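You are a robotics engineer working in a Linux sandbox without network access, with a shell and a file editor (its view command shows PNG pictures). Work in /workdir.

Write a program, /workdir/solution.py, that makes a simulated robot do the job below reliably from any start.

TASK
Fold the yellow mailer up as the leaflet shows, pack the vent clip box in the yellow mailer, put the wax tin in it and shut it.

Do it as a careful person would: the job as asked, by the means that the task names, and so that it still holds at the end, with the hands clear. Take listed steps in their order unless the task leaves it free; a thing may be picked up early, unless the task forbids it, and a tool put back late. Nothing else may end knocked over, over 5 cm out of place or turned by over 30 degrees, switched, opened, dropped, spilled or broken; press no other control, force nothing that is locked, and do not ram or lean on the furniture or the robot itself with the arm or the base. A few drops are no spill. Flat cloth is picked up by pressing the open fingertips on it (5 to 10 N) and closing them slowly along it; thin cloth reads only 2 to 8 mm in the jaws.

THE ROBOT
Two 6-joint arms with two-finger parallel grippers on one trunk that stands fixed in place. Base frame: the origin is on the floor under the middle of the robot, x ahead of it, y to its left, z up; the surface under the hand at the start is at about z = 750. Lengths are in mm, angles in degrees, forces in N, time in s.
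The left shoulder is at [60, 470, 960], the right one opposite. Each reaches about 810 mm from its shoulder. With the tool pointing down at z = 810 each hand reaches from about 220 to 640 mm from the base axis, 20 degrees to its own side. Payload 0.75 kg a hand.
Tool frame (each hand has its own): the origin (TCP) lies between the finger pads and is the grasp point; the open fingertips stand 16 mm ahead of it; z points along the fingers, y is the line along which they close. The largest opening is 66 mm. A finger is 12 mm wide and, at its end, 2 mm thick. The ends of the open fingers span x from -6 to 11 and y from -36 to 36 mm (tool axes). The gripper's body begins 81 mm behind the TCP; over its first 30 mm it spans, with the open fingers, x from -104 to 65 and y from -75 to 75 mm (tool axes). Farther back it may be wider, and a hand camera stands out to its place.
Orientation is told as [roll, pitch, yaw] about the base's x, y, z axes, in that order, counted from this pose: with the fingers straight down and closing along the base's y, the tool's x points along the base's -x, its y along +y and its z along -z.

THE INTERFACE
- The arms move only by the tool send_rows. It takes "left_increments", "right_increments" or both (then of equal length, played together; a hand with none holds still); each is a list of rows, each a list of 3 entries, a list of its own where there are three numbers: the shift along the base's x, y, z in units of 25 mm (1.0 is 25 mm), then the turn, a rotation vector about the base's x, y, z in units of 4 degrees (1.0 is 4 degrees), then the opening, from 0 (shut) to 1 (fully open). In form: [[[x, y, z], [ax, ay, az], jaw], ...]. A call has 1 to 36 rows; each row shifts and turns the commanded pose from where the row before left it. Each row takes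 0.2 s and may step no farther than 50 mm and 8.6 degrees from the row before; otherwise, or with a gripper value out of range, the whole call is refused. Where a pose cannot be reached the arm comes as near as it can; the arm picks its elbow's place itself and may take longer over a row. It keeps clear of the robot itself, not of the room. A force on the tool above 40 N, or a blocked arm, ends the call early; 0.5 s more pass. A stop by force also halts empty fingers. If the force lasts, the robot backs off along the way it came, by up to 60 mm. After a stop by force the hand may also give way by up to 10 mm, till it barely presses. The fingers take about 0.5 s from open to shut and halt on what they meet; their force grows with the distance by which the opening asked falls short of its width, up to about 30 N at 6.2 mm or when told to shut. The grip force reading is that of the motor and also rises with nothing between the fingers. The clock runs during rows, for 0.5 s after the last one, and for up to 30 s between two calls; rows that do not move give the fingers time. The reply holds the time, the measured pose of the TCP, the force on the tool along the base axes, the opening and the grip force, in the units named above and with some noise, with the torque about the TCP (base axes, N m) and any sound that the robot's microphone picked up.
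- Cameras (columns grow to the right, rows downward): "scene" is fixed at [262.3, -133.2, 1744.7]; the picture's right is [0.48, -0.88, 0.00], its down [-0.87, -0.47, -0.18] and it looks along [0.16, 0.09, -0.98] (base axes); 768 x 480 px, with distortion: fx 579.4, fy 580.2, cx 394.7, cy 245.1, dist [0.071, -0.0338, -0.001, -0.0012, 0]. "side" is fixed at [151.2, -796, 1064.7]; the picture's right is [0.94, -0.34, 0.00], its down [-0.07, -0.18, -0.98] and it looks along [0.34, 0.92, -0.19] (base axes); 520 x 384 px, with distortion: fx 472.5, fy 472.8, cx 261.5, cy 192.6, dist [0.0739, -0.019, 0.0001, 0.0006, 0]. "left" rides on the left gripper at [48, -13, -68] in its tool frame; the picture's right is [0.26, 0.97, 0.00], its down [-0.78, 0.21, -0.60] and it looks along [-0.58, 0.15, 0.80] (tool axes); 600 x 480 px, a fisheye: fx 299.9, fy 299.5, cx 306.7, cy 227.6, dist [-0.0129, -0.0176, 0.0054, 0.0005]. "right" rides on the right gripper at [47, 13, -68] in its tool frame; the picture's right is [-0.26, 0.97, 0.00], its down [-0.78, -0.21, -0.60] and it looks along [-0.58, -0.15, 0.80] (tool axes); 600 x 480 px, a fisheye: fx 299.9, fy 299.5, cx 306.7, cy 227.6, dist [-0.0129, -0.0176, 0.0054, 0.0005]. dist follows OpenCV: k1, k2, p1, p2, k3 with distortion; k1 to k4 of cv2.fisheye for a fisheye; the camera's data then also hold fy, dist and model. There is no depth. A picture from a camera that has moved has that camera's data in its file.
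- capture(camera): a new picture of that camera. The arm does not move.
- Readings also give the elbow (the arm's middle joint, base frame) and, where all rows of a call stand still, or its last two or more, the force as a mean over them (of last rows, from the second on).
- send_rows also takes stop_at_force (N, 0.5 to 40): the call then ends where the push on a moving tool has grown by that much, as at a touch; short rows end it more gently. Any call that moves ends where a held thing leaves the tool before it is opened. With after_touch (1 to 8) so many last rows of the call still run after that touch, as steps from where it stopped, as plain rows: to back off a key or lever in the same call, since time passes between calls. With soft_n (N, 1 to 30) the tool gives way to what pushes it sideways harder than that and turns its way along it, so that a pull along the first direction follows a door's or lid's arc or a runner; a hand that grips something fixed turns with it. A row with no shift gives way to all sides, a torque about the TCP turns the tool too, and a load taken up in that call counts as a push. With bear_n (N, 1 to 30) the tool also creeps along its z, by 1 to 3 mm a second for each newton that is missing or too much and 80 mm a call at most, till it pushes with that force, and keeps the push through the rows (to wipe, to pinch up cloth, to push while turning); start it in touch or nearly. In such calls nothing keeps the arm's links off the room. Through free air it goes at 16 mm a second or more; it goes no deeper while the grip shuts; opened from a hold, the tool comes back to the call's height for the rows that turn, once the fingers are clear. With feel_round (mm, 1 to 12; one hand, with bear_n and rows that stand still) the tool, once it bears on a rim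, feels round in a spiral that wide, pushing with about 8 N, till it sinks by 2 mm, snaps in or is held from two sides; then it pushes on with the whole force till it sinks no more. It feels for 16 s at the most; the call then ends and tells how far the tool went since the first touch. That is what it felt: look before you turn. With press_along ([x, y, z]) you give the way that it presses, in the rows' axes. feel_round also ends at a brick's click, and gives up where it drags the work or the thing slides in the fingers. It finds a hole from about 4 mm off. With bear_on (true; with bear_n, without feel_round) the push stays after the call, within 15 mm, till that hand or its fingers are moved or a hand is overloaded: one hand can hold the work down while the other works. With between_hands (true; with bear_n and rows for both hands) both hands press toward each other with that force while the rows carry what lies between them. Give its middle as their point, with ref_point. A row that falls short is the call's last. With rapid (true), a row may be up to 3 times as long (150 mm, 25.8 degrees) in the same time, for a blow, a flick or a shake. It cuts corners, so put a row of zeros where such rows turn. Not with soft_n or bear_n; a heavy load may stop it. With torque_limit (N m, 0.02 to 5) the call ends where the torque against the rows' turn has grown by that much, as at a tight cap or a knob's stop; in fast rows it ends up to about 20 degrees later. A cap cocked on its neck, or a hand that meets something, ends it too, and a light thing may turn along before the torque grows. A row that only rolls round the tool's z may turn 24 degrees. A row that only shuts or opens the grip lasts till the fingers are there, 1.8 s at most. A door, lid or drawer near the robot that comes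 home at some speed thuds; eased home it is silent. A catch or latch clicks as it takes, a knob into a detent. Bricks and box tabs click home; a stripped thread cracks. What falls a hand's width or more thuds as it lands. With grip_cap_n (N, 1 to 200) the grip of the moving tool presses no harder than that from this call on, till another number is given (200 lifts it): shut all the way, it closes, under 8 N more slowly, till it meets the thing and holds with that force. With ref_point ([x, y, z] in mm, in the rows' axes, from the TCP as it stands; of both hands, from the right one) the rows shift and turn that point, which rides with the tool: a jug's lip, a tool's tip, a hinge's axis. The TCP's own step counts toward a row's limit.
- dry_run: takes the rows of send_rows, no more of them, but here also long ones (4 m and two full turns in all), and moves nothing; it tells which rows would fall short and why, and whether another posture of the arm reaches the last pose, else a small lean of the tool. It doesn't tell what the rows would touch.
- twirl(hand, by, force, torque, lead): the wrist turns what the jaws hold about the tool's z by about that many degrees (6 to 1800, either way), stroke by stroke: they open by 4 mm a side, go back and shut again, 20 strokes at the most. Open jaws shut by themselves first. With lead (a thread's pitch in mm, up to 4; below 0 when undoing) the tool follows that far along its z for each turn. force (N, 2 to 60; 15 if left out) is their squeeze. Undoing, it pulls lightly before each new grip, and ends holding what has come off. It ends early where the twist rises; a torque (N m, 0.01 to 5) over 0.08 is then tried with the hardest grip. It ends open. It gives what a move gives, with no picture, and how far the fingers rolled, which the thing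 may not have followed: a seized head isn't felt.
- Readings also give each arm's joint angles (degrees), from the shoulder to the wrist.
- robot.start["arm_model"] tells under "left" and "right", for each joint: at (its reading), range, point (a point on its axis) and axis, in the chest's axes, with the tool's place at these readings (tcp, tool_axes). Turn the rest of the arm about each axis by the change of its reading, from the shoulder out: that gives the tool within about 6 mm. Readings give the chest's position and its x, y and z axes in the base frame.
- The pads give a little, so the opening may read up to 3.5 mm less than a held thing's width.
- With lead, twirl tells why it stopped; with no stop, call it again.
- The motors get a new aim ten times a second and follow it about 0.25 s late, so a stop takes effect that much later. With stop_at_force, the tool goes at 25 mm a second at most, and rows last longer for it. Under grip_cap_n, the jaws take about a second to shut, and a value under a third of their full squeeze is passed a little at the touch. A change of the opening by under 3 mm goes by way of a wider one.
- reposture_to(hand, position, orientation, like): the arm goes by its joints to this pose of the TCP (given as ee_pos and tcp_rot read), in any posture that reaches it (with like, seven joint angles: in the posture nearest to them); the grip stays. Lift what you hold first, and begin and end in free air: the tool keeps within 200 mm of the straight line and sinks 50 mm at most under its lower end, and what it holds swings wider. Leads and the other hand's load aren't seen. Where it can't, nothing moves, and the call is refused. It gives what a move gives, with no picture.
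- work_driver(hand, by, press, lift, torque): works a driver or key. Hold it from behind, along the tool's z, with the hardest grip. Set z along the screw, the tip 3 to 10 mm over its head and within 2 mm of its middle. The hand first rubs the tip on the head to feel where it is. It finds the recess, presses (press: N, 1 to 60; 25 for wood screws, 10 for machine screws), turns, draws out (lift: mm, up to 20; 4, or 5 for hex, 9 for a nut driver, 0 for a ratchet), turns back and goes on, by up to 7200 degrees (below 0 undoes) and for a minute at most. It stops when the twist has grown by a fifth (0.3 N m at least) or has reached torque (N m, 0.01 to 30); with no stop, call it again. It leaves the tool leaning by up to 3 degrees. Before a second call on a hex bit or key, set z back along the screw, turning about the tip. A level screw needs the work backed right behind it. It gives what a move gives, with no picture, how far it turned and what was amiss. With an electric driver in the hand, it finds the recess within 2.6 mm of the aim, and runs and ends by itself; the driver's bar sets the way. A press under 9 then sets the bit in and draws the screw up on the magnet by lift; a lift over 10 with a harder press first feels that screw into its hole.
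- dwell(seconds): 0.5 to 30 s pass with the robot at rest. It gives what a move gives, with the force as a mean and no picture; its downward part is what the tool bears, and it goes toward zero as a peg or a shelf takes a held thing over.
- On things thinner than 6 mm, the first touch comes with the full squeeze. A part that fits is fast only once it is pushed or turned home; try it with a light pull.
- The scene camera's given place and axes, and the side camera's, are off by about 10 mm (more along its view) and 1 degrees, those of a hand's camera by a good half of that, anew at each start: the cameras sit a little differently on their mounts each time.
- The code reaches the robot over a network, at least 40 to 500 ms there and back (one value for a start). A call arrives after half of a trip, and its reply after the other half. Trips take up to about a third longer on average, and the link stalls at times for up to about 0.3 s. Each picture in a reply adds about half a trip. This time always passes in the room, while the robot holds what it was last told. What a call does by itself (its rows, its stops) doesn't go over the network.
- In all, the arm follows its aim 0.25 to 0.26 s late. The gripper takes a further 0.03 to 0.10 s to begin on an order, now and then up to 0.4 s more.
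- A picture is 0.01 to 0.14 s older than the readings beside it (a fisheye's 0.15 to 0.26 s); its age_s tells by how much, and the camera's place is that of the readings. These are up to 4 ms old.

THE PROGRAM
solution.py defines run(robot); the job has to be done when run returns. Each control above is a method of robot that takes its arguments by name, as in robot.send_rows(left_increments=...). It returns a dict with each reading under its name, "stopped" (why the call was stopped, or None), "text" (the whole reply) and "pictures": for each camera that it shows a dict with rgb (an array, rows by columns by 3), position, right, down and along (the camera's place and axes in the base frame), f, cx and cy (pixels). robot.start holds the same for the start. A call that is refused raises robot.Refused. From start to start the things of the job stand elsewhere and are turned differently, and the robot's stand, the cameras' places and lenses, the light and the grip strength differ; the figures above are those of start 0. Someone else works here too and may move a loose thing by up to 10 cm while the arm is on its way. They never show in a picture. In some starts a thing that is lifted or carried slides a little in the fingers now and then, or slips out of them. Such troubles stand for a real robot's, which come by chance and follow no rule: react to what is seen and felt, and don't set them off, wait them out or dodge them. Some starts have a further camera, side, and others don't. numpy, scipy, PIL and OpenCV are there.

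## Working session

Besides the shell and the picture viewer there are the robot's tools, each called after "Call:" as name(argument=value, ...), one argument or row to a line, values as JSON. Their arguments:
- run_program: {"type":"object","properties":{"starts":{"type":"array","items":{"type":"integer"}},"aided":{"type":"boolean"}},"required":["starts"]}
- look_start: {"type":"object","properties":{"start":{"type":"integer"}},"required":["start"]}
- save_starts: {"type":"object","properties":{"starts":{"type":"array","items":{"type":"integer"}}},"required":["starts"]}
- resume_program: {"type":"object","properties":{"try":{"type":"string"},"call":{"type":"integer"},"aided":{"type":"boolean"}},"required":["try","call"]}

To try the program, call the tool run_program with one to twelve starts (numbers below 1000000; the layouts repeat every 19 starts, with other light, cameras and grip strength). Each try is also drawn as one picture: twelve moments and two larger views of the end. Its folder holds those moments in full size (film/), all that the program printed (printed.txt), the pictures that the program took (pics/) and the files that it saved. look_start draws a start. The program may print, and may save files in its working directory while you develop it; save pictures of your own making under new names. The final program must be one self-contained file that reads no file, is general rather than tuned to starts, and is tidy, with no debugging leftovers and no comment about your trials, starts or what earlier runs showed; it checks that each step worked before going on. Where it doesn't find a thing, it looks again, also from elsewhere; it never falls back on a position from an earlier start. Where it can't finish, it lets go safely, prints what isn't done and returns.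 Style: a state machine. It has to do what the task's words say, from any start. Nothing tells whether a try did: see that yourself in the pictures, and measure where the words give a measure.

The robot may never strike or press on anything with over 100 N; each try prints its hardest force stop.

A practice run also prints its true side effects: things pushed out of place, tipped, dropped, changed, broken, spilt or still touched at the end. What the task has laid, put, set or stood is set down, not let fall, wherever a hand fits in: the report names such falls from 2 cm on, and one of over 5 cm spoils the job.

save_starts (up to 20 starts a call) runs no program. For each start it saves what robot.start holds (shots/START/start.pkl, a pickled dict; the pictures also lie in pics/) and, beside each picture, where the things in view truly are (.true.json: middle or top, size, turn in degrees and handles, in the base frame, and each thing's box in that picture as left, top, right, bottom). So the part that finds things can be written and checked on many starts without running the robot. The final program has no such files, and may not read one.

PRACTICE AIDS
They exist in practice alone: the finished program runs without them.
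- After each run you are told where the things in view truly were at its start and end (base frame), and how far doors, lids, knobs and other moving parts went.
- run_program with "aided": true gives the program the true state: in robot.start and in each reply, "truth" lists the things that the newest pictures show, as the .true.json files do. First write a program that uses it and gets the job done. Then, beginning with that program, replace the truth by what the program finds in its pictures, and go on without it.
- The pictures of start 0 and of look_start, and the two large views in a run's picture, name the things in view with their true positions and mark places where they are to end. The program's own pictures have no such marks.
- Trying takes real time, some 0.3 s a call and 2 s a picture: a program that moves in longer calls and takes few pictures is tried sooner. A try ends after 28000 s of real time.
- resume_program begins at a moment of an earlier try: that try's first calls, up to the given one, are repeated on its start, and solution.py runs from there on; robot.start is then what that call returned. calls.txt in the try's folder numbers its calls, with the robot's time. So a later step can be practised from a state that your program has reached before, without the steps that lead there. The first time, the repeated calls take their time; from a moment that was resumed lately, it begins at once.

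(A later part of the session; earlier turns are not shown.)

```bash
cd /workdir; cat prog/47_things.py prog/50_motion.py prog/60_poses.py
```

```text
# ---------------------------------------------------------------- the table and the two things to pack

THICKNESS = 17.0


class Thing:
    """A thing to pack: its outline, the width at which it is gripped, and its berth across the mailer."""

    def __init__(self, name, outline, width, berth):
        self.name, self.outline, self.width, self.berth = name, np.array(outline, float), width, berth
        self.round = len(outline) > 4

    def showing(self, rgb):
        """Where a top view has the thing's colours: the tin's red, or the box's black round its yellow print."""
        r, g, b = rgb.transpose(2, 0, 1)
        if self.round:
            plain = (r > 1.9 * g + 5) & (g < 1.5 * b + 10)
        else:
            plain = (rgb.max(2) < 0.45 * np.percentile(rgb.max(2), 85)) & (purity(rgb) < 0.36) & (r < 1.9 * g + 5)
        whole = cv2.morphologyEx(plain.astype(np.float32), cv2.MORPH_CLOSE, disc(8))
        return whole if self.round else whole * (0.5 + 0.5 * cv2.dilate(whole * (purity(rgb) > 0.4), disc(20)))

    def find(self, picture, camera, box, foot, hidden=None):
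        """The thing's place (x, y, yaw) within box with its foot at this height, or None."""
        lens, cell, height = Lens(picture), 1.5, foot + THICKNESS - 5
        known = np.ones(picture['rgb'].shape[:2], np.float32) if hidden is None else 1 - hidden
        known = top_view(lens, camera, known, box, height, cell)
        rgb = top_view(lens, camera, smoothed(picture, 0.5), box, height, cell)
        rgb[known < 0.99] = np.percentile(rgb.max(2), 85)
        seen = self.showing(rgb) * known + 0.35 * (1 - known)
        place, score = match_outline(seen, box, cell, self.outline, [0] if self.round else range(-90, 90, 2), 7)
        self.score = score
        return place if score > 0.68 else None


BOX = Thing('vent clip box', mirrored([(-35, 23), (35, 23)]), 46, 31)
TIN = Thing('wax tin', [27 * turn(Z, angle)[:2, 0] for angle in range(0, 360, 10)], 54, -27)


def around(point, reach):
    return (point[0] - reach, point[0] + reach, point[1] - reach, point[1] + reach)


def finger_mask(picture, mount, gap):
    """Where a hand's own fingers, and the dark rim of its lens, are in its picture."""
    lens = Lens(picture)
    rows, columns = np.indices(picture['rgb'].shape[:2])
    mask = (np.hypot(columns - lens.c[0], rows - lens.c[1]) > 300).astype(np.float32)
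    for side in (1, -1):
        for back in range(0, 72, 6):
            corners = np.r_[finger_section(gap, side, back), finger_section(gap, side, back + 6)]
            cv2.fillConvexPoly(mask, cv2.convexHull(lens.project(apply(inverse(mount), corners)).astype(np.int32)), 1.0)
    return cv2.dilate(mask, disc(4))


class Table:
    """The table as the scene camera shows it: its front edge and the room that is free on it."""
    CELL = 2.0

    def __init__(self, picture, camera, frame):
        rgb = top_view(Lens(picture), camera, smoothed(picture, 0.5), WORKSPACE, TABLE, self.CELL)
        pure, value = purity(rgb), rgb.max(2)
        blank = self.covered([apply(frame, np.c_[BLANK, np.zeros(len(BLANK))])[:, :2]])
        beside = (cv2.dilate(blank, disc(12)) > cv2.dilate(blank, disc(4)))
        level = np.median(value[beside])
        self.bare = (np.abs(pure - np.median(pure[beside])) < 0.07) & (value > 0.55 * level)
        self.bare |= cv2.dilate(blank, disc(4)) > 0
        edges = []
        for column in range(120, 360):
            v = value[10:80, column]
            drop = (v[4:] - v[:-4]) / (v[4:] + 1)
            steps = np.flatnonzero((drop[1:-1] > 0.1) & (drop[1:-1] >= drop[:-2]) & (drop[1:-1] > drop[2:])) + 1
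            if len(steps) and self.bare[steps[-1] + 14:80, column].all() and not blank[steps[-1] + 6:steps[-1] + 18, column].any():
                a, b, c = drop[steps[-1] - 1:steps[-1] + 2]
                edges.append(WORKSPACE[0] + (steps[-1] + 12 + 0.5 * (a - c) / (a - 2 * b + c)) * self.CELL)
        self.edge = np.median(edges) if len(edges) > 20 else None

    def cells(self, points):
        return np.round((np.asarray(points)[..., :2] - (WORKSPACE[0], WORKSPACE[2])) / self.CELL).astype(np.int32)

    def covered(self, outlines):
        mask = np.zeros(self.cells((WORKSPACE[1], WORKSPACE[3])), np.uint8)
        for outline in outlines:
            cv2.fillPoly(mask, [self.cells(outline)[:, ::-1].copy()], 1)
        return mask

    def distance(self, taken):
        """For each cell, the distance in mm to the nearest that is taken."""
        return cv2.distanceTransform((taken == 0).astype(np.uint8), cv2.DIST_L2, 5) * self.CELL


# ---------------------------------------------------------------- moving the arms

FULL_GAP = 66.0
NO_PUSH = (0, 0, 0)
MIRROR = np.diag([1.0, -1.0, 1.0, 1.0])
SAG = np.array([0, 0.148, 0.125, 0.5, 0.45, 0.3])          # degrees per N m of weight
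PLAY = np.array([0.15, 0.19, 0.15, 0.14, 0.17, 0.08])      # degrees a joint trails by friction
PLAY_BY_LOAD = np.array([0, 0.078, 0.07, 0.1, 0.2, 0])
STIFFNESS = np.array([1.5, 4.6, 4.0, 0.5, 1.5, 0.5])       # N m per degree


class Trouble(Exception):
    """A step could not be done."""


class Refusal(Trouble):
    """The robot would not make a move."""


class Arm:
    """One arm: its true pose from the readings, and commands that make up for sag and friction."""

    def __init__(self, hand, reply):
        self.hand = hand
        self.side = SIDE[hand]
        self.bias = np.zeros(6)
        self.mount = NOMINAL_MOUNT[hand]
        self.gap = FULL_GAP
        self.read(reply)
        self.reset()

    def read(self, reply):
        near = np.delete(np.array(reply[self.hand + '_joint angles'], float), 2)
        self.q = solve_joints(self.hand, reading_pose(reply, self.hand), near)
        self.width = reply[self.hand + '_width']
        self.grip = reply[self.hand + '_grasp_force']
        self.force = np.array(reply[self.hand + '_ft_force'], float)

    def reset(self):
        self.goal = self.q.copy()
        self.trail = np.zeros(6)
        self.push = np.zeros(3)
        self.sent = self.command(self.q, self.trail, self.push)

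    @property
    def tool(self):
        return tool_pose(self.hand, self.q + self.bias)

    @property
    def aim(self):
        return tool_pose(self.hand, self.goal + self.bias)

    @property
    def lag(self):
        return np.linalg.norm(self.tool[:3, 3] - self.aim[:3, 3])

    @property
    def camera(self):
        return self.tool @ self.mount

    def command(self, q, trail, push):
        weight = weight_torques(self.hand, q)
        torque = jacobian(self.hand, q)[:3].T @ push * (0.18 / math.pi)
        return q + SAG * weight + trail * (PLAY + PLAY_BY_LOAD * np.abs(weight)) + torque / STIFFNESS

    def rows(self, steps, free):
        """Rows for steps of (true pose, gap in mm, push in N)."""
        rows = []
        last = self.q if free else self.goal
        before = tool_pose(self.hand, self.sent)
        for target, self.gap, self.push in steps:
            self.goal = solve_joints(self.hand, target, self.goal + self.bias) - self.bias
            self.trail = np.clip(self.trail + (self.goal - last) / 0.12, -1, 1)
            last = self.goal
            self.sent = self.command(self.goal, self.trail, self.push)
            after = tool_pose(self.hand, self.sent)
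            rows.append([((after[:3, 3] - before[:3, 3]) / 25).tolist(),
                         (to_rotvec(after[:3, :3] @ before[:3, :3].T) / 4).tolist(),
                         float(np.clip(self.gap / FULL_GAP, 0, 1))])
            before = after
        return rows

    def learn(self):
        """After a move through free air, what is left of the error is put down to the command."""
        self.sent = self.sent + 0.7 * (self.q - self.goal)


class Path:
    """Steps for one arm, one for each row, built up from where the arm was last sent.

    With a frame, poses and pushes are given in it, written for the right hand and mirrored for the left.
    """

    def __init__(self, arm, frame=None):
        self.arm = arm
        self.flip = MIRROR if frame is not None and arm.side > 0 else np.eye(4)
        self.frame = np.eye(4) if frame is None else frame @ self.flip
        self.end, self.gap, self.push = arm.aim, arm.gap, arm.push
        self.steps = []

    @property
    def here(self):
        return inverse(self.frame) @ self.end @ self.flip

    @property
    def reached(self):
        return inverse(self.frame) @ self.arm.tool @ self.flip

    def to(self, target=None, gap=None, push=None, speed=25.0, rows=1):
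        target = self.end if target is None else self.frame @ target @ self.flip
        gap = self.gap if gap is None else gap
        push = self.push if push is None else self.frame[:3, :3] @ np.asarray(push, float)
        length = np.linalg.norm(target[:3, 3] - self.end[:3, 3])
        angle = np.linalg.norm(to_rotvec(target[:3, :3] @ self.end[:3, :3].T))
        count = max(rows, math.ceil(length / speed), math.ceil(angle / min(5.5, 1.0 + speed / 2)))
        for k in range(1, count + 1):
            t = k / count
            self.steps.append((between(self.end, target, t), self.gap + (gap - self.gap) * t,
                               self.push + (push - self.push) * t))
        self.end, self.gap, self.push = target, gap, push
        return self

    def swing(self, target, gap=None):
        """Go to a pose joint by joint, so that the wrist turns the way that its range allows."""
        hand = self.arm.hand
        first, last = usual_joints(hand, self.end), usual_joints(hand, self.frame @ target @ self.flip)
        poses = [tool_pose(hand, q) for q in np.linspace(first, last, int(np.abs(last - first).max() / 5) + 2)[1:]]
        return self.through([inverse(self.frame) @ p @ self.flip for p in poses], gap=gap, push=NO_PUSH, speed=30)

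    def by(self, shift, **options):
        return self.to(pose(None, shift) @ self.here, **options)

    def through(self, targets, **options):
        for target in targets:
            self.to(target, **options)
        return self

    def wait(self, rows):
        self.steps += [(self.end, self.gap, self.push)] * rows
        return self


class Body:
    """The robot's two arms and its cameras."""

    def __init__(self, robot):
        self.robot = robot
        self.arms = {hand: Arm(hand, robot.start) for hand in HANDS}
        self.heard = ''

    def read(self, reply):
        self.heard += reply['text']
        for arm in self.arms.values():
            arm.read(reply)

    def send(self, *paths, free=False):
        """Play the paths together. Free paths touch nothing, so their errors can be learnt from."""
        count = max(len(path.steps) for path in paths)
        arms = [path.wait(count - len(path.steps)).arm for path in paths]
        first = 0
        while first < count:
            before = [dict(vars(arm)) for arm in arms]
            rows = {path.arm.hand + '_increments': path.arm.rows(path.steps[first:first + 36], free and first == 0)
                    for path in paths}
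            try:
                reply = self.robot.send_rows(**rows)
            except self.robot.Refused as refusal:
                for arm, state in zip(arms, before):
                    vars(arm).update(state)
                raise Refusal('a move was refused (%s)' % refusal)
            self.read(reply)
            short = max(map(float, re.findall(r'short by ([\d.]+) mm', reply['text'])), default=0.0)
            if reply['stopped'] or short > 6 or max(arm.lag for arm in arms) > (25 if free else 60):
                for arm in arms:
                    arm.reset()
                if 'left the tool' not in (reply['stopped'] or ''):
                    raise Trouble('a move ended early (%s)' % (reply['stopped'] or 'the hand did not get there'))
                first += max(1, int(re.search(r'row (\d+)', reply['stopped']).group(1)))
            else:
                first += 36
        for arm in arms if free else ():
            arm.learn()

    def move(self, *paths, within=None):
        """Move through free air, and if asked settle to within so many mm."""
        self.send(*(path.wait(1) for path in paths), free=True)
        for _ in range(3 if within else 0):
            late = [path.arm for path in paths if path.arm.lag > within]
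            if late:
                self.send(*(Path(arm).wait(2) for arm in late), free=True)

    def dwell(self, seconds):
        self.read(self.robot.dwell(seconds=seconds))

    def picture(self, camera):
        return self.robot.capture(camera=camera)['pictures'][camera]


# ---------------------------------------------------------------- tool poses in the mailer's frame

def sin(degrees):
    return math.sin(math.radians(degrees))


def cos(degrees):
    return math.cos(math.radians(degrees))


def leaning(tilt, toward=0.0):
    """The way from the fingertips to the wrist: tilt off upright, toward 0 = to the right, 90 = away from the robot."""
    return np.array([sin(tilt) * sin(toward), -sin(tilt) * cos(toward), cos(tilt)])


def tip_at(point, shaft, camera_side, y=0.0):
    """The right hand's pose with the point y of the line between its fingertips at this place."""
    return pose(facing(-np.asarray(shaft, float), camera_side), point) @ pose(None, (-FINGER_X, -y, -TIP))


def pressing(u, v, z, tilt, toward):
    """Both fingertips level at height z, the hand leaning outward."""
    shaft = leaning(tilt, toward)
    return tip_at((u, v, z + 5 * sin(tilt)), shaft, shaft * (1, 1, 0))


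def slanted(back, out):
    """The way from the fingertips to the wrist, leaning by these angles toward the robot and outward."""
    return unit((-math.tan(math.radians(back)), -math.tan(math.radians(out)), 1))


def on_front(angle, r, v, off=2.0):
    """A point r up the front wall and off outside its middle plane."""
    return np.array([-HALF_DEPTH - r * cos(angle) - off * sin(angle), v, CARD / 2 + r * sin(angle) - off * cos(angle)])


def lifted(local, height):
    return pose(None, (0, 0, height)) @ local


def on_back(angle, r, v, off=2.0):
    return on_front(angle, r, v, off) * (-1, 1, 1)


def poking(point, tilt, toward, roll=0.0, y=0.0):
    """The fingertips at this point, the hand leaning outward with its camera underneath, then rolled."""
    shaft = leaning(tilt, toward)
    return tip_at(point, shaft, turn(shaft, roll) @ leaning(90, toward), y)


def hooking(point, back, out):
    """The near finger's tip at this point, the open hand closing along the mailer's depth."""
    return tip_at(point, slanted(back, out), -Y, FULL_GAP / 2)


def backed(local, distance):
    """A tool pose drawn back along its fingers."""
    return local @ pose(None, (0, 0, -distance))


def behind(panel, angles, u, v, off=2.0):
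    """The point that lies off mm behind a panel's middle plane, at (u, v) of the flat blank."""
    return apply(panel_poses(angles)[panel], (u, v, CARD / 2 - off))


def inward(panel, angles):
    """The way in which a panel is pushed to fold it."""
    return panel_poses(angles)[panel][:3, 2]


def crease_force(angle, rest, length, r):
    """The force (N) that holds a crease of this length at this angle, r mm from it."""
    return min(angle - rest, 0.5 * angle) * length * 0.022 / r


def pinching(angle):
    """The front wall, standing at this angle, between the fingers."""
    return tip_at(on_front(angle, 30, -35, 0), turn(Y, angle - 90) @ leaning(18, 0), -Y)


def on_ears(wall, ear):
    """Pose and gap with which the fingers lie across the top edges of both ears."""
    u, v, z = behind('right back ear', {'back': wall, 'right back ear': ear}, HALF_DEPTH + 46.2, -EAR_HINGE - 34, 0)
    return poking((0, v, z), 66, 0) @ pose(None, (-8, 0, 15)), 2 * (u - 7.5)


def astride(z, v=-89, out=0):
    """A side wall between the fingers."""
    return tip_at((12 - z / 2, v, z), slanted(29, out), -X)


def on_lid(back=88):
    """The upright lid between the fingers, which reach down past the tuck."""
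    return tip_at(behind('lid', {'back': back}, LID_HINGE + 72, -22, 0), turn(Y, 90 - back) @ leaning(25, 0), -Y)


def at_wing(angle, toward, gap, back=88, e=32):
    """The near fingertip behind a lid wing; the far finger passes behind the lid."""
    angles = {'back': back, 'right wing': angle}
    point = behind('right wing', angles, LID_HINGE + 50, -WING_HINGE - e, 2.2)
    return poking(point, 66, toward, 0, gap / 2 + 0.7)


def with_tuck(lid, tuck):
    """The tuck between the fingers, which came down on it when it stood upright."""
    upright = tip_at(behind('tuck', {'back': 88}, TUCK_HINGE + 14, -22, 0), turn(Y, 2) @ leaning(22, 0), -Y)
    return panel_poses({'back': 88, 'lid': lid, 'tuck': tuck})['tuck'] @ inverse(panel_poses({'back': 88})['tuck']) @ upright


def on_tuck(lid, tuck):
    """A point on the tuck's outside."""
    return behind('tuck', {'back': 90, 'lid': lid, 'tuck': tuck}, TUCK_HINGE + 19, -10, 2.0)


def on_top(lid, s=19, off=2.0):
    """A point on the lid's outside, s mm from the tuck's crease."""
    return behind('lid', {'back': 90, 'lid': lid}, TUCK_HINGE - s, -10, off)


def lid_hand(point, lean, y):
    """The hand above the lid, closing along the mailer's depth and leaning toward the robot."""
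    return tip_at(point, turn(Y, -lean) @ leaning(14 - min(lean, 10) / 3, 0), -Y, y)


def on_corner(lid, tuck):
    """Pose and gap with the near fingertip on the tuck and the far one on the lid."""
    near, far = on_tuck(lid, tuck), on_top(lid)
    line = far - near
    return lid_hand((near + far) / 2, math.degrees(math.atan2(line[2], line[0])), 0), np.linalg.norm(line)


def packing(place, height):
    """The fingertips at this height over a place (x, y, yaw), the hand leaning back from the way that yaw points."""
    along = turn(Z, place[2]) @ X
    return tip_at((place[0], place[1], height), Z * cos(17) - along * sin(17), along)


def moved(shift, local):
    return pose(None, shift) @ local


def hand_balls(arm, gap):
    """Balls (x, y, z, radius in the tool's frame) that together fill the hand."""
    balls = [(0, 0, -125, 36), (0, 0, -175, 36), (-81, 0, -106, 33), (54, -13 * arm.side, -79, 19)]
    for side in (1, -1):
        balls += [(FINGER_X, side * (gap / 2 + 1 + back / 4), TIP - back, 4 + back / 4) for back in (0, 10, 22, 40, 62)]
        balls += [(x, side * y, -92, 16) for x in (-10, 10) for y in (20, 42, 62)]
    return np.array(balls, float)


REST = poking((-10, -215, 150), 48, -15)
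ON_FLAP = pressing(0, -162, 2, 36, 0)
UNDER_FLAP = tip_at((-12, -202, 9), slanted(-5, 45), -X)
GATE = packing((-35, -225, 0), 100)
```

```bash
cd /workdir; cat prog/70_bench.py prog/72_folds.py
```

```text
# ---------------------------------------------------------------- knowing where things are

class Bench:
    """The robot at its table: what it knows of the mailer and the things, and its ways of looking."""

    def __init__(self, robot):
        self.body = Body(robot)
        self.left, self.right = self.arms = tuple(self.body.arms[hand] for hand in HANDS)
        self.frame = self.home = self.scene = self.table = None
        self.angles = dict.fromkeys(CREASES, 0.0)
        self.slack = {}         # creases that may have sprung since the last look, and by about how much
        self.holding = {}       # for each hand that holds the mailer: how it holds it

    def path(self, arm):
        return Path(arm, self.frame)

    def other(self, arm):
        return self.left if arm is self.right else self.right

    def park(self, x=290, y=340):
        self.body.move(*(Path(arm).swing(pose(DOWN, (x, y * arm.side, 1050)), gap=FULL_GAP) for arm in self.arms))

    def rest(self, *arms, shift=(0, 0, 0)):
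        """Take hands to where they wait beside the mailer and look at it."""
        self.body.move(*(Path(arm, self.home).swing(moved(shift, REST), gap=FULL_GAP) for arm in arms))

    def find_blank(self):
        """The flat blank's rough place, and the scene picture with its camera's pose in the blank's frame."""
        for x, y in ((290, 340), (250, 480), (330, 430)):
            self.park(x, y)
            picture = self.body.picture('scene')
            place, score = search_blank(picture, camera_pose(picture))
            camera, edges = fit_blank(picture, inverse(flat_pose(*place)) @ camera_pose(picture))
            if score > 0.8 and edges:
                return place, picture, camera
        raise Trouble('the flat mailer is not seen')

    def calibrate(self):
        """Measure the arms' and cameras' errors against the flat blank."""
        place, scene_picture, scene = self.find_blank()
        above = flat_pose(place[0], np.clip(place[1], -70, 70), place[2] / 2)
        views, mounts = [], {}
        for arm in self.arms:
            shots = []
            for at, along, camera_side in (((20, -70, 150), (0, 0.2, -1), (-1, 0, 0)),
                                           ((30, -60, 90), (0.3, 0.7, -1), (-1, 0, 0)),
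                                           ((-10, -40, 80), (0.1, 0.5, -1), (-0.3, -1, 0)),
                                           ((-20, -90, 80), (0.1, -0.1, -1), (-0.5, -1, 0)),
                                           ((0, -70, 90), (0.6, 0.3, -1), (-1, -0.3, 0))):
                self.body.move(Path(arm, above).to(pose(facing(along, camera_side), at)).wait(1))
                shots.append((self.body.picture(arm.hand), arm.width, arm.q))
            self.body.move(Path(arm).to(pose(DOWN, (290, 340 * arm.side, 1000))))
            mounts[arm.hand], share = fit_fingers([shot[:2] for shot in shots], NOMINAL_MOUNT[arm.hand])
            for picture, _, q in shots:
                seen, edges = fit_blank(picture, inverse(flat_pose(*place)) @ tool_pose(arm.hand, q) @ mounts[arm.hand])
                if edges:
                    views.append((arm.hand, q, seen))
            if share < 0.6 or sum(view[0] == arm.hand for view in views) < 3:
                raise Trouble('the %s camera could not be measured' % arm.hand)
        frame, parts, errors = solve_calibration(views, mounts, place)
        self.note('calib', np.abs(errors).max(0), len(views), parts['left'][0], parts['right'][0])
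        again = fit_blank(self.body.picture('scene'), scene)[0]
        if np.abs(errors).max() > 5 or np.linalg.norm(apply(again @ inverse(scene), np.zeros(3))) > 1.5:
            raise Trouble('the views of the flat mailer do not agree')
        for arm in self.arms:
            arm.bias, arm.mount = parts[arm.hand]
        self.frame, self.scene = frame, frame @ scene
        self.table = Table(scene_picture, self.scene, frame)
        if self.table.edge is None:
            raise Trouble("the table's edge is not seen")
        self.home = flat_pose(self.table.edge + 96, np.clip(frame[1, 3], -25, 30), 0)

    def expect(self, angles, slack=25):
        """Note where creases should now stand; a wide slack has the next look try their whole range."""
        self.angles.update(angles)
        self.slack.update(dict.fromkeys(angles, slack))

    def look(self):
        """Measure the mailer's place and its slack creases with the scene camera and both hand cameras."""
        for shift in ((-40, -50, 30), (0, -20, 80), None):
            views = [View(self.body.picture('scene'), self.scene)]
            views += [View(self.body.picture(arm.hand), arm.camera) for arm in self.arms]
            fit = Fit(views, self.frame, self.angles, self.slack).settle()
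            if fit.share < 0.65:
                anew = Fit(views, self.frame, self.angles, self.slack)
                anew.search(views[0])
                fit = max(fit, anew.settle(), key=lambda f: f.count)
            self.seen(fit)
            if fit.share > 0.5 and fit.count > 80 and fit.doubt[:2].max() < 2:
                self.frame, self.angles = fit.state(fit.x)
                self.slack = {name: min(slack, 6) for name, slack in self.slack.items()}
                return
            idle = [arm for arm in self.arms if arm.hand not in self.holding]
            if shift is None or not idle:
                raise Trouble('the mailer is not seen as expected')
            self.rest(*idle, shift=shift)

    def spot(self, thing, arm, near, foot=TABLE, reach=120):
        """A thing's place as a hand's camera sees it near a point, or None."""
        picture = self.body.picture(arm.hand)
        place = thing.find(picture, arm.camera, around(near, reach), foot, finger_mask(picture, arm.mount, arm.width))
        self.spotted(thing, place, arm.hand)
        return place

    def find(self, thing):
        """A thing's place on the table: from above, else with the hands elsewhere, else with their cameras."""
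        area = (self.table.edge + 15, 620, -420, 420)
        for x, y in ((None, None), (290, 340), (250, 480)):
            if x:
                self.park(x, y)
            place = thing.find(self.body.picture('scene'), self.scene, area, TABLE)
            self.spotted(thing, place, 'scene')
            if place is not None:
                return place
        for arm in self.arms:
            for x, y in ((330, 260), (450, 260), (300, 120)):
                self.body.move(Path(arm).to(pose(DOWN, (x, y * arm.side, 1030))))
                place = self.spot(thing, arm, (x + 70, y * arm.side), reach=150)
                if place is not None:
                    self.park()
                    return place
            self.park()
        raise Trouble('the %s is not seen' % thing.name)

    def note(self, *words): pass
    def seen(self, fit): pass
    def spotted(self, thing, place, camera): pass
    def see(self, *a, **k): pass


# ---------------------------------------------------------------- the folding moves

CREASE_TIME = 7.0       # a crease that is held bent for this long springs back less


class Folder(Bench):
    """The hands' moves on the mailer. Each begins in free air beside it."""

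    def press(self, arm, local, force):
        self.holding[arm.hand] = 'press'
        self.body.send(self.path(arm).to(local, push=(0, 0, -force), speed=5).wait(1))

    def pinch(self, arm, how, force=0):
        """Shut the fingers on the card that stands between them."""
        self.holding[arm.hand] = how
        self.body.send(self.path(arm).to(gap=0, rows=3).wait(2).to(push=(0, 0, -force), rows=3).wait(1))
        if arm.width < 1.0:
            raise Trouble('the fingers missed the %s' % how)

    def let_go(self, *arms):
        """End the hands' holds on the mailer, and take them to rest."""
        paths = []
        for arm in arms:
            how, path = self.holding.pop(arm.hand, None), self.path(arm)
            if how:
                path.to(path.reached, push=NO_PUSH, rows=2)
            if how == 'press':
                path.by((0, 0, 15), speed=8).by((-10, -25, 60))
            elif how == 'side':
                path.to(gap=30, rows=2).to(astride(50, -89, 6), speed=12).to(astride(80, -91, 14), speed=12).by((-20, -70, 30))
            elif how:
                path.to(gap=30, rows=2).to(backed(path.here, 100 if how == 'lid' else 60), speed=15).by((-10, -90, 10))
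            paths += [path] if how else []
        if paths:
            self.body.move(*paths)
        self.rest(*arms)

    def drag_blank(self):
        """Slide the blank under both hands to its working place."""
        body, hold = self.body, pressing(30, -110, 2, 31, 0)
        body.move(*(self.path(arm).swing(lifted(hold, 70), gap=FULL_GAP) for arm in self.arms))
        self.look()
        body.move(*(self.path(arm).to(lifted(hold, 70)).to(lifted(hold, 13)) for arm in self.arms), within=1.5)
        self.holding = dict.fromkeys(HANDS, 'press')
        body.send(*(self.path(arm).to(hold, push=(0, 0, -7), speed=4).wait(1) for arm in self.arms))
        way = [between(self.frame, self.home, t) @ inverse(self.frame) for t in np.linspace(0, 1, 7)[1:]]
        goals = [(way[-1] @ arm.tool)[:3, 3] for arm in self.arms]
        body.send(*(Path(arm).through([step @ arm.aim for step in way], speed=9).wait(1) for arm in self.arms))
        for _ in range(3):
            misses = [(goal - arm.tool[:3, 3]) * (1, 1, 0) for arm, goal in zip(self.arms, goals)]
            if np.abs(misses).max() > 1.2:
                body.send(*(Path(arm).by(0.8 * miss, speed=3).wait(1) for arm, miss in zip(self.arms, misses)))
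        self.see('dragged', a=self.left)
        self.frame = self.home
        self.let_go(*self.arms)

    def hook_front(self, depth):
        """Hook a finger under the front wall where it overhangs the table, and bend it up."""
        body, left, right, path = self.body, self.left, self.right, self.path
        v, hold = -35, pressing(12, -25, 2, 36, 10)
        body.move(path(left).swing(lifted(hold, 60), gap=50).to(lifted(hold, 12)),
                  path(right).swing(hooking((-109, v, 80), 12, 8), gap=FULL_GAP).to(hooking((-109, v, 20), 12, 8)), within=1.5)
        self.press(left, hold, 14)
        for lean in (13, 10, 7, 4):
            try:
                body.move(path(right).to(hooking((-109, v, 3), lean - 1, 8), speed=6).to(hooking((-107, v, -8), lean, 8), speed=4))
                lift = path(right).to(hooking((depth - 105, v, -7), lean + 2, 8), speed=2).wait(1)
                lift.to(hooking((depth - 102, v, 2), lean + 4, 8), speed=3).to(hooking((depth - 98, v, 12), lean + 7, 10), speed=3)
                for angle, back, out in ((30, 25, 12), (45, 30, 14), (60, 28, 15), (80, 24, 15)):
                    lift.to(hooking(on_front(angle, 47, v), back, out), speed=5,
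                            push=crease_force(angle, 0, 180, 55) * np.array((sin(angle), 0, cos(angle))))
                body.send(lift.wait(2))
                break
            except Refusal:
                continue
        self.see('front up', a=right, y=33)
        body.move(path(right).to(hooking((-103, v, 34), 25, 15), push=NO_PUSH, speed=8).by((-5, -10, 60)))
        self.expect({'front': 34})

    def crease_back(self):
        """Hold the back wall down and tip the floor up about their crease, then lay the floor down again."""
        body, left, right, path = self.body, self.left, self.right, self.path
        v, hold = -40, pressing(85, -35, 2, 38, 40)
        over = path(left)
        if self.holding.pop('left', None):
            over.by((0, 0, 25), push=NO_PUSH, speed=8)
        else:
            over.swing(lifted(hold, 70))
        body.move(over.to(lifted(hold, 25), gap=20).to(lifted(hold, 10)),
                  path(right).swing(hooking((-108, v, 90), 20, 12), gap=FULL_GAP).to(hooking((-105, v, 18), 20, 12), speed=12),
                  within=1.5)
        self.press(left, hold, 16)

        def tilting(angle):
            share = min(1, angle / 30)
            point = np.array((-86, v, 18)) * (1 - share) + share * np.array((-71, v, 33))
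            return hooking(apply(about((HALF_DEPTH, 0, 0), Y, angle), point), 30 - angle / 4, 12 + angle / 8)

        def riding(angle):
            return moved((76 - 76 * cos(angle), 0, 76 * sin(angle)), ON_FLAP)

        lift = path(right)
        for angle in range(0, 76, 5):
            lift.to(tilting(angle), push=np.array((sin(angle + 20), 0, cos(angle + 20))) * (1 + angle / 40), speed=8)
        body.send(lift.wait(20))
        self.see('tilted', a=right, y=33)
        body.send(path(right).through([tilting(angle) for angle in (65, 55, 45)], push=NO_PUSH, speed=10).by((-15, 0, 45)))
        del self.holding['left']
        body.move(path(right).to(hooking((-60, -130, 180), 15, 15)).swing(REST),
                  path(left).by((0, 0, 30), push=NO_PUSH, speed=6).by((30, -60, 60)).to(lifted(riding(42), 60), gap=62).to(riding(52)))
        body.send(path(left).through([riding(angle) for angle in np.linspace(47, 5, 8)], speed=8))
        self.press(left, ON_FLAP, 20)
        self.holding['left'] = 'press'
        self.expect({'back': 39})
        self.expect({'lid': 0}, 2)

    def hold_flap(self, arm):
        """Hold the mailer down by the flat side flap on this hand's side."""
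        if arm.hand not in self.holding:
            self.body.move(self.path(arm).swing(moved((0, -30, 60), ON_FLAP), gap=62).to(lifted(ON_FLAP, 12)))
            self.press(arm, ON_FLAP, 18)

    def bend_front(self, limit):
        """Bend the front wall well past upright, so that it springs back to about upright."""
        body, arm, path = self.body, self.right, self.path
        v, rest = 30, self.angles['front']
        start = on_front(max(rest - 12, 18), 61, v)
        body.move(path(arm).swing(hooking(start + (-3, -60, 85), 20, 10), gap=FULL_GAP).by((0, 60, -20)).to(hooking(start, 20, 10), speed=12))
        push = path(arm)
        for angle, r, back in ((30, 48, 25), (45, 46, 30), (60, 47, 28), (80, 50, 24), (100, 50, 20), (120, 50, 18), (limit, 50, 18)):
            if angle > rest - 8:
                push.to(hooking(on_front(angle, r, v), back, 10), speed=6,
                        push=crease_force(angle, 30, 180, 52) * np.array((sin(angle), 0, cos(angle))))
        body.send(push.wait(2))
        self.see('front bent', a=arm, y=33)
        body.dwell(CREASE_TIME)
        self.expect({'front': 0.59 * limit})
        body.move(path(arm).through([hooking(on_front(angle, 50, v), 18, 10) for angle in (120, 100, 80, 70)], push=NO_PUSH, speed=12)
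                  .by((0, 0, 50)).by((0, -110, 20)))

    def bend_back(self, limit):
        """Reach in behind the lid from the side and bend the back wall well past upright."""
        body, arm, path = self.body, self.right, self.path
        rest = self.angles['back']
        stages = [stage for stage in ((45, 146, -58, 70, 8, -40), (55, 140, -58, 68, 20, -38), (70, 110, -58, 62, 36, -35),
                                      (88, 70, -58, 52, 42, -30), (105, 54, -55, 42, 40, -22), (120, 52, -55, 35, 35, -10),
                                      (limit, 52, -55, 30, 30, 0)) if stage[0] > rest]
        entry = poking(on_back(rest, 148, -58, 28), 70, 5, -40)
        beside = moved((0, -85, 0), entry)
        body.move(path(arm).swing(moved((-90, -40, 70), beside), gap=0).to(beside).to(entry, speed=15))
        push = path(arm)
        for angle, r, v, tilt, toward, roll in stages:
            push.to(poking(on_back(angle, r, v, 3), tilt, toward, roll), speed=6,
                    push=crease_force(angle, 40, 180, r) * np.array((-sin(angle), 0, cos(angle))))
        body.send(push.wait(2))
        self.see('back bent', a=arm)
        body.dwell(CREASE_TIME)
        self.expect({'back': 0.58 * limit})
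        back = path(arm)
        for angle, tilt, toward in ((120, 35, 35), (100, 45, 40), (85, 50, 42), (72, 55, 42)):
            back.to(poking(on_back(angle, 52, -60, 3), tilt, toward, -20), push=NO_PUSH, speed=12)
        body.move(back.by((10, -100, 20)).by((-40, -50, 40)))

    def fold_ear(self, arm, wall):
        body, path = self.body, self.path
        ear, way, rest = 'right %s ear' % wall, (-1 if wall == 'front' else 1), self.angles[wall]

        def at(angle, e=32, off=2.5, flex=0):
            angles = {wall: rest + flex, ear: angle}
            return poking(behind(ear, angles, way * (HALF_DEPTH + 18), -EAR_HINGE - e, off), 52, 0), inward(ear, angles)

        body.move(path(arm).swing(lifted(at(0, 75, 22)[0], 25), gap=0).to(at(0, 30, 22)[0], speed=12))
        push = path(arm)
        for angle in (0, 20, 40, 60, 80, 100, 115, 130, 142):
            place, normal = at(angle, flex=8 * min(1, angle / 60))
            push.to(place, push=crease_force(angle, 0, 53, 32) * normal, speed=6)
        body.send(push.wait(2))
        self.see(wall + ' ear', a=arm)
        body.dwell(CREASE_TIME)
        self.expect({'%s %s ear' % (arm.hand, wall): 85})
        body.move(path(arm).through([at(angle, flex=4)[0] for angle in (120, 100, 80)], push=NO_PUSH, speed=10).by((0, -75, 15)))

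    def get_under_first(self, arm):
        """Tip the mailer up by its front wall, so that this hand can get under the flap on its side."""
        body, path, holder, pinch = self.body, self.path, self.other(arm), pinching(self.angles['front'])
        body.move(path(holder).swing(moved((0, -30, 0), backed(pinch, 85)), gap=30).to(backed(pinch, 38), speed=15),
                  path(arm).swing(moved((0, -50, 50), UNDER_FLAP), gap=0), within=1.5)
        body.move(path(holder).to(pinch, speed=10))
        self.pinch(holder, 'front wall')
        body.move(path(arm).to(moved((0, -32, 0), UNDER_FLAP)), path(holder).to(lifted(pinch, 34), speed=6))
        self.see('lifted', a=arm)
        self.holding[arm.hand] = 'flap'
        body.move(path(arm).to(UNDER_FLAP, speed=8))
        body.send(path(holder).to(pinch, speed=6).wait(1))
        self.let_go(holder)
        self.expect({arm.hand + ' outer': 7, arm.hand + ' top': 5, arm.hand + ' inner': 4}, 4)

    def clamp_ears(self, arm):
        """Pull both walls upright by the ears on this hand's side, and hold the mailer down by them."""
        body, path, angles = self.body, self.path, self.angles
        wall = (angles['front'] + angles['back']) / 2
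        ear = (angles[arm.hand + ' front ear'] + angles[arm.hand + ' back ear']) / 2
        place, gap = on_ears(wall, ear)
        body.move(path(arm).swing(moved((0, -40, 60), place), gap=gap).to(lifted(place, 35)).to(lifted(place, 10), speed=12), within=1.5)
        self.holding[arm.hand] = 'ears'
        clamp = path(arm).to(place, speed=4).to(push=(0, 0, -6), rows=2)
        for t in np.linspace(0.1, 1, 10):
            place, gap = on_ears(wall + (94 - wall) * t, ear + (104 - ear) * t)
            clamp.to(place, gap=gap, push=(0, 0, -6 - 6 * t))
        place, gap = on_ears(89, 104)
        body.send(clamp.wait(2).to(place, gap=gap, push=(0, 0, -9), rows=3).wait(2))
        self.expect({'front': 87, 'back': 87})
        self.expect({arm.hand + ' front ear': 103, arm.hand + ' back ear': 103}, 8)
        self.see('clamped', a=arm)

    def get_under_second(self, arm):
        """Tip the mailer up by its finished side, so that this hand can get under the other flap."""
        body, path, holder = self.body, self.path, self.other(arm)
        grip = astride(24)
        body.move(path(holder).swing(moved((-20, -50, 30), astride(80, -91, 14)), gap=30).to(astride(80, -91, 14)),
                  path(arm).swing(moved((0, -50, 50), UNDER_FLAP), gap=0), within=1.5)
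        body.move(path(holder).to(astride(50, -89, 6), speed=12).to(grip, speed=10), within=1.5)
        self.pinch(holder, 'side')
        body.move(path(arm).to(moved((0, -32, 0), UNDER_FLAP)),
                  path(holder).to(lifted(about((0, -HALF_WIDTH - CARD / 2, 0), X, 11) @ grip, 8), speed=3))
        self.see('lifted', a=arm)
        self.holding[arm.hand] = 'flap'
        body.move(path(arm).to(UNDER_FLAP, speed=8))
        body.send(path(holder).to(about(grip[:3, 3] + TIP * grip[:3, 2], X, -4) @ grip, speed=3).to(push=(0, 0, -7), rows=2).wait(1))
        self.see('under', a=arm)

    def roll_side(self, arm):
        """From under the flap: stand the outer wall up, roll the inner one over the ears and press its tabs home."""
        body, path, hand = self.body, self.path, arm.hand
        roll = path(arm)
        for outer, inner, s, tilt, back, gap in ((20, 4, 42, 48, -5, 0), (35, 8, 42, 48, -3, 0), (52, 14, 42, 46, 0, 10),
                                                 (70, 24, 42, 42, 4, 35), (84, 36, 42, 36, 9, 54), (88, 47, 42, 28, 14, 54),
                                                 (90, 60, 43, 18, 21, 48), (90, 72, 46, 10, 27, 40)):
            angles = {'right outer': outer, 'right top': inner, 'right inner': inner}
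            point = behind('right inner', angles, -10 + inner / 8, -INNER_HINGE - s, 2.5)
            roll.to(tip_at(point, slanted(back, tilt), -X, gap / 2 + 0.7), gap=gap, speed=7)
            if inner == 36:
                body.send(roll); self.see('84 36', hand, a=arm, y=-arm.side * gap / 2); roll = path(arm)
        body.heard = ''
        self.holding[hand] = 'side'
        body.send(roll.wait(1))
        self.see('90 72', hand, a=arm, y=-arm.side * gap / 2)
        body.send(path(arm).to(astride(17, -79, 3), gap=40, speed=4).to(astride(23), gap=12, rows=8).wait(2))
        self.see('in', hand, a=arm)
        body.send(path(arm).to(gap=6).wait(2).to(astride(18), push=(0, 0, -14), rows=5).wait(2))
        self.see('down', a=arm)
        self.expect({hand + ' outer': 90, hand + ' top': 90, hand + ' inner': 90})
        self.expect({hand + ' front ear': 90, hand + ' back ear': 90}, 2)
        return 'click' in body.heard

    def hold_lid(self, arm):
        if self.holding.get(arm.hand) != 'lid':
            hold = on_lid(self.angles['back'] + self.angles['lid'] / 2)
            self.body.move(self.path(arm).swing(moved((-10, -80, 10), backed(hold, 105)), gap=40).to(backed(hold, 100)), within=2)
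            self.body.move(self.path(arm).to(hold, speed=15), within=1.5)
            self.pinch(arm, 'lid', 12)

    def fold_wing(self, arm):
        body, path = self.body, self.path
        start = at_wing(0, 42, 10)
        body.move(path(arm).swing(moved((-10, -100, 15), start), gap=10).by((35, 30, 0)).to(moved((14, 0, 0), start), speed=12), within=2)
        fold = path(arm)
        for angle, toward, gap in ((0, 42, 10), (30, 35, 14), (60, 25, 33), (90, 14, 42), (120, 8, 36), (140, 6, 26), (156, 5, 12)):
            fold.to(at_wing(angle, toward, gap), gap=gap, speed=6)
        body.send(fold.wait(2))
        self.see('wing', a=arm)
        body.dwell(CREASE_TIME)
        self.expect({arm.hand + ' wing': 90})
        back = path(arm)
        for angle, toward, gap in ((140, 6, 28), (120, 8, 38), (90, 10, 46), (70, 10, 50)):
            back.to(at_wing(angle, toward, gap), gap=gap, speed=10)
        body.move(back.by((0, -70, 15)))

    def crease_tuck(self, arm):
        """From the hold on the lid: take the tuck and turn it about its crease."""
        body, path = self.body, self.path
        body.move(path(arm).to(push=NO_PUSH, rows=2).to(gap=14, rows=2).to(with_tuck(0, 0), speed=8), within=1.5)
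        self.pinch(arm, 'tuck', 8)
        body.send(path(arm).through([with_tuck(7, tuck) for tuck in (10, 25, 40, 55, 70, 85)], push=(2, 0, -10), speed=6).wait(2))
        self.see('tuck', a=arm)
        body.dwell(CREASE_TIME / 2)
        body.send(path(arm).through([with_tuck(5, tuck) for tuck in (70, 52)], push=(0, 0, -3), speed=8).to(gap=24, push=NO_PUSH, rows=3))
        del self.holding[arm.hand]
        self.expect({'tuck': 48})
        body.move(path(arm).to(backed(with_tuck(5, 52), 55), speed=12).by((0, -110, 10)))

    def close_lid(self, arm):
        """Squeeze the tuck toward the lid, bring both down so that the tuck enters behind the front wall, and press."""
        body, path = self.body, self.path
        lid, tuck = self.angles['lid'] + self.angles['back'] - 90, self.angles['tuck']
        start = lid_hand(on_tuck(lid, tuck), -10, 21)
        body.move(path(arm).swing(moved((-25, -110, 65), start), gap=40).to(moved((-15, 0, 60), start)).to(lifted(start, 10), speed=12), within=1.5)
        self.holding[arm.hand] = 'press'
        fold = path(arm).to(start, speed=4)
        for tuck, lean, gap in ((65, -10, 38), (80, -10, 36), (95, -12, 33), (108, -14, 28)):
            fold.to(lid_hand(on_tuck(10, tuck), lean, gap / 2 + 0.7), gap=gap, push=(1, 0, -5), speed=3)
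        for lid, tuck, push in ((12, 118, 5), (25, 118, 6), (36, 118, 5), (47, 118, 3), (58, 118, 2), (72, 112, 2)):
            place, gap = on_corner(lid, tuck)
            fold.to(place, gap=gap, push=(0, 0, -push), speed=4)
            if lid in (12, 58, 72): body.send(fold.wait(1)); self.see('%d %d' % (lid, tuck), 'left', a=arm); fold = path(arm)
        for lid, lean, gap in ((73, 18, 36), (80, 10, 46), (86, 10, 48), (91, 12, 48)):
            fold.to(lid_hand(on_top(lid), lean, -gap / 2 - 0.7), gap=gap, push=(0, 0, -3 - (lid - 60) / 5), speed=4)
        body.send(fold.wait(2))
        self.see('home', a=arm)
        body.dwell(CREASE_TIME)
        self.expect({'lid': 90, 'tuck': 88})
        self.expect({'back': 90}, 2)
```

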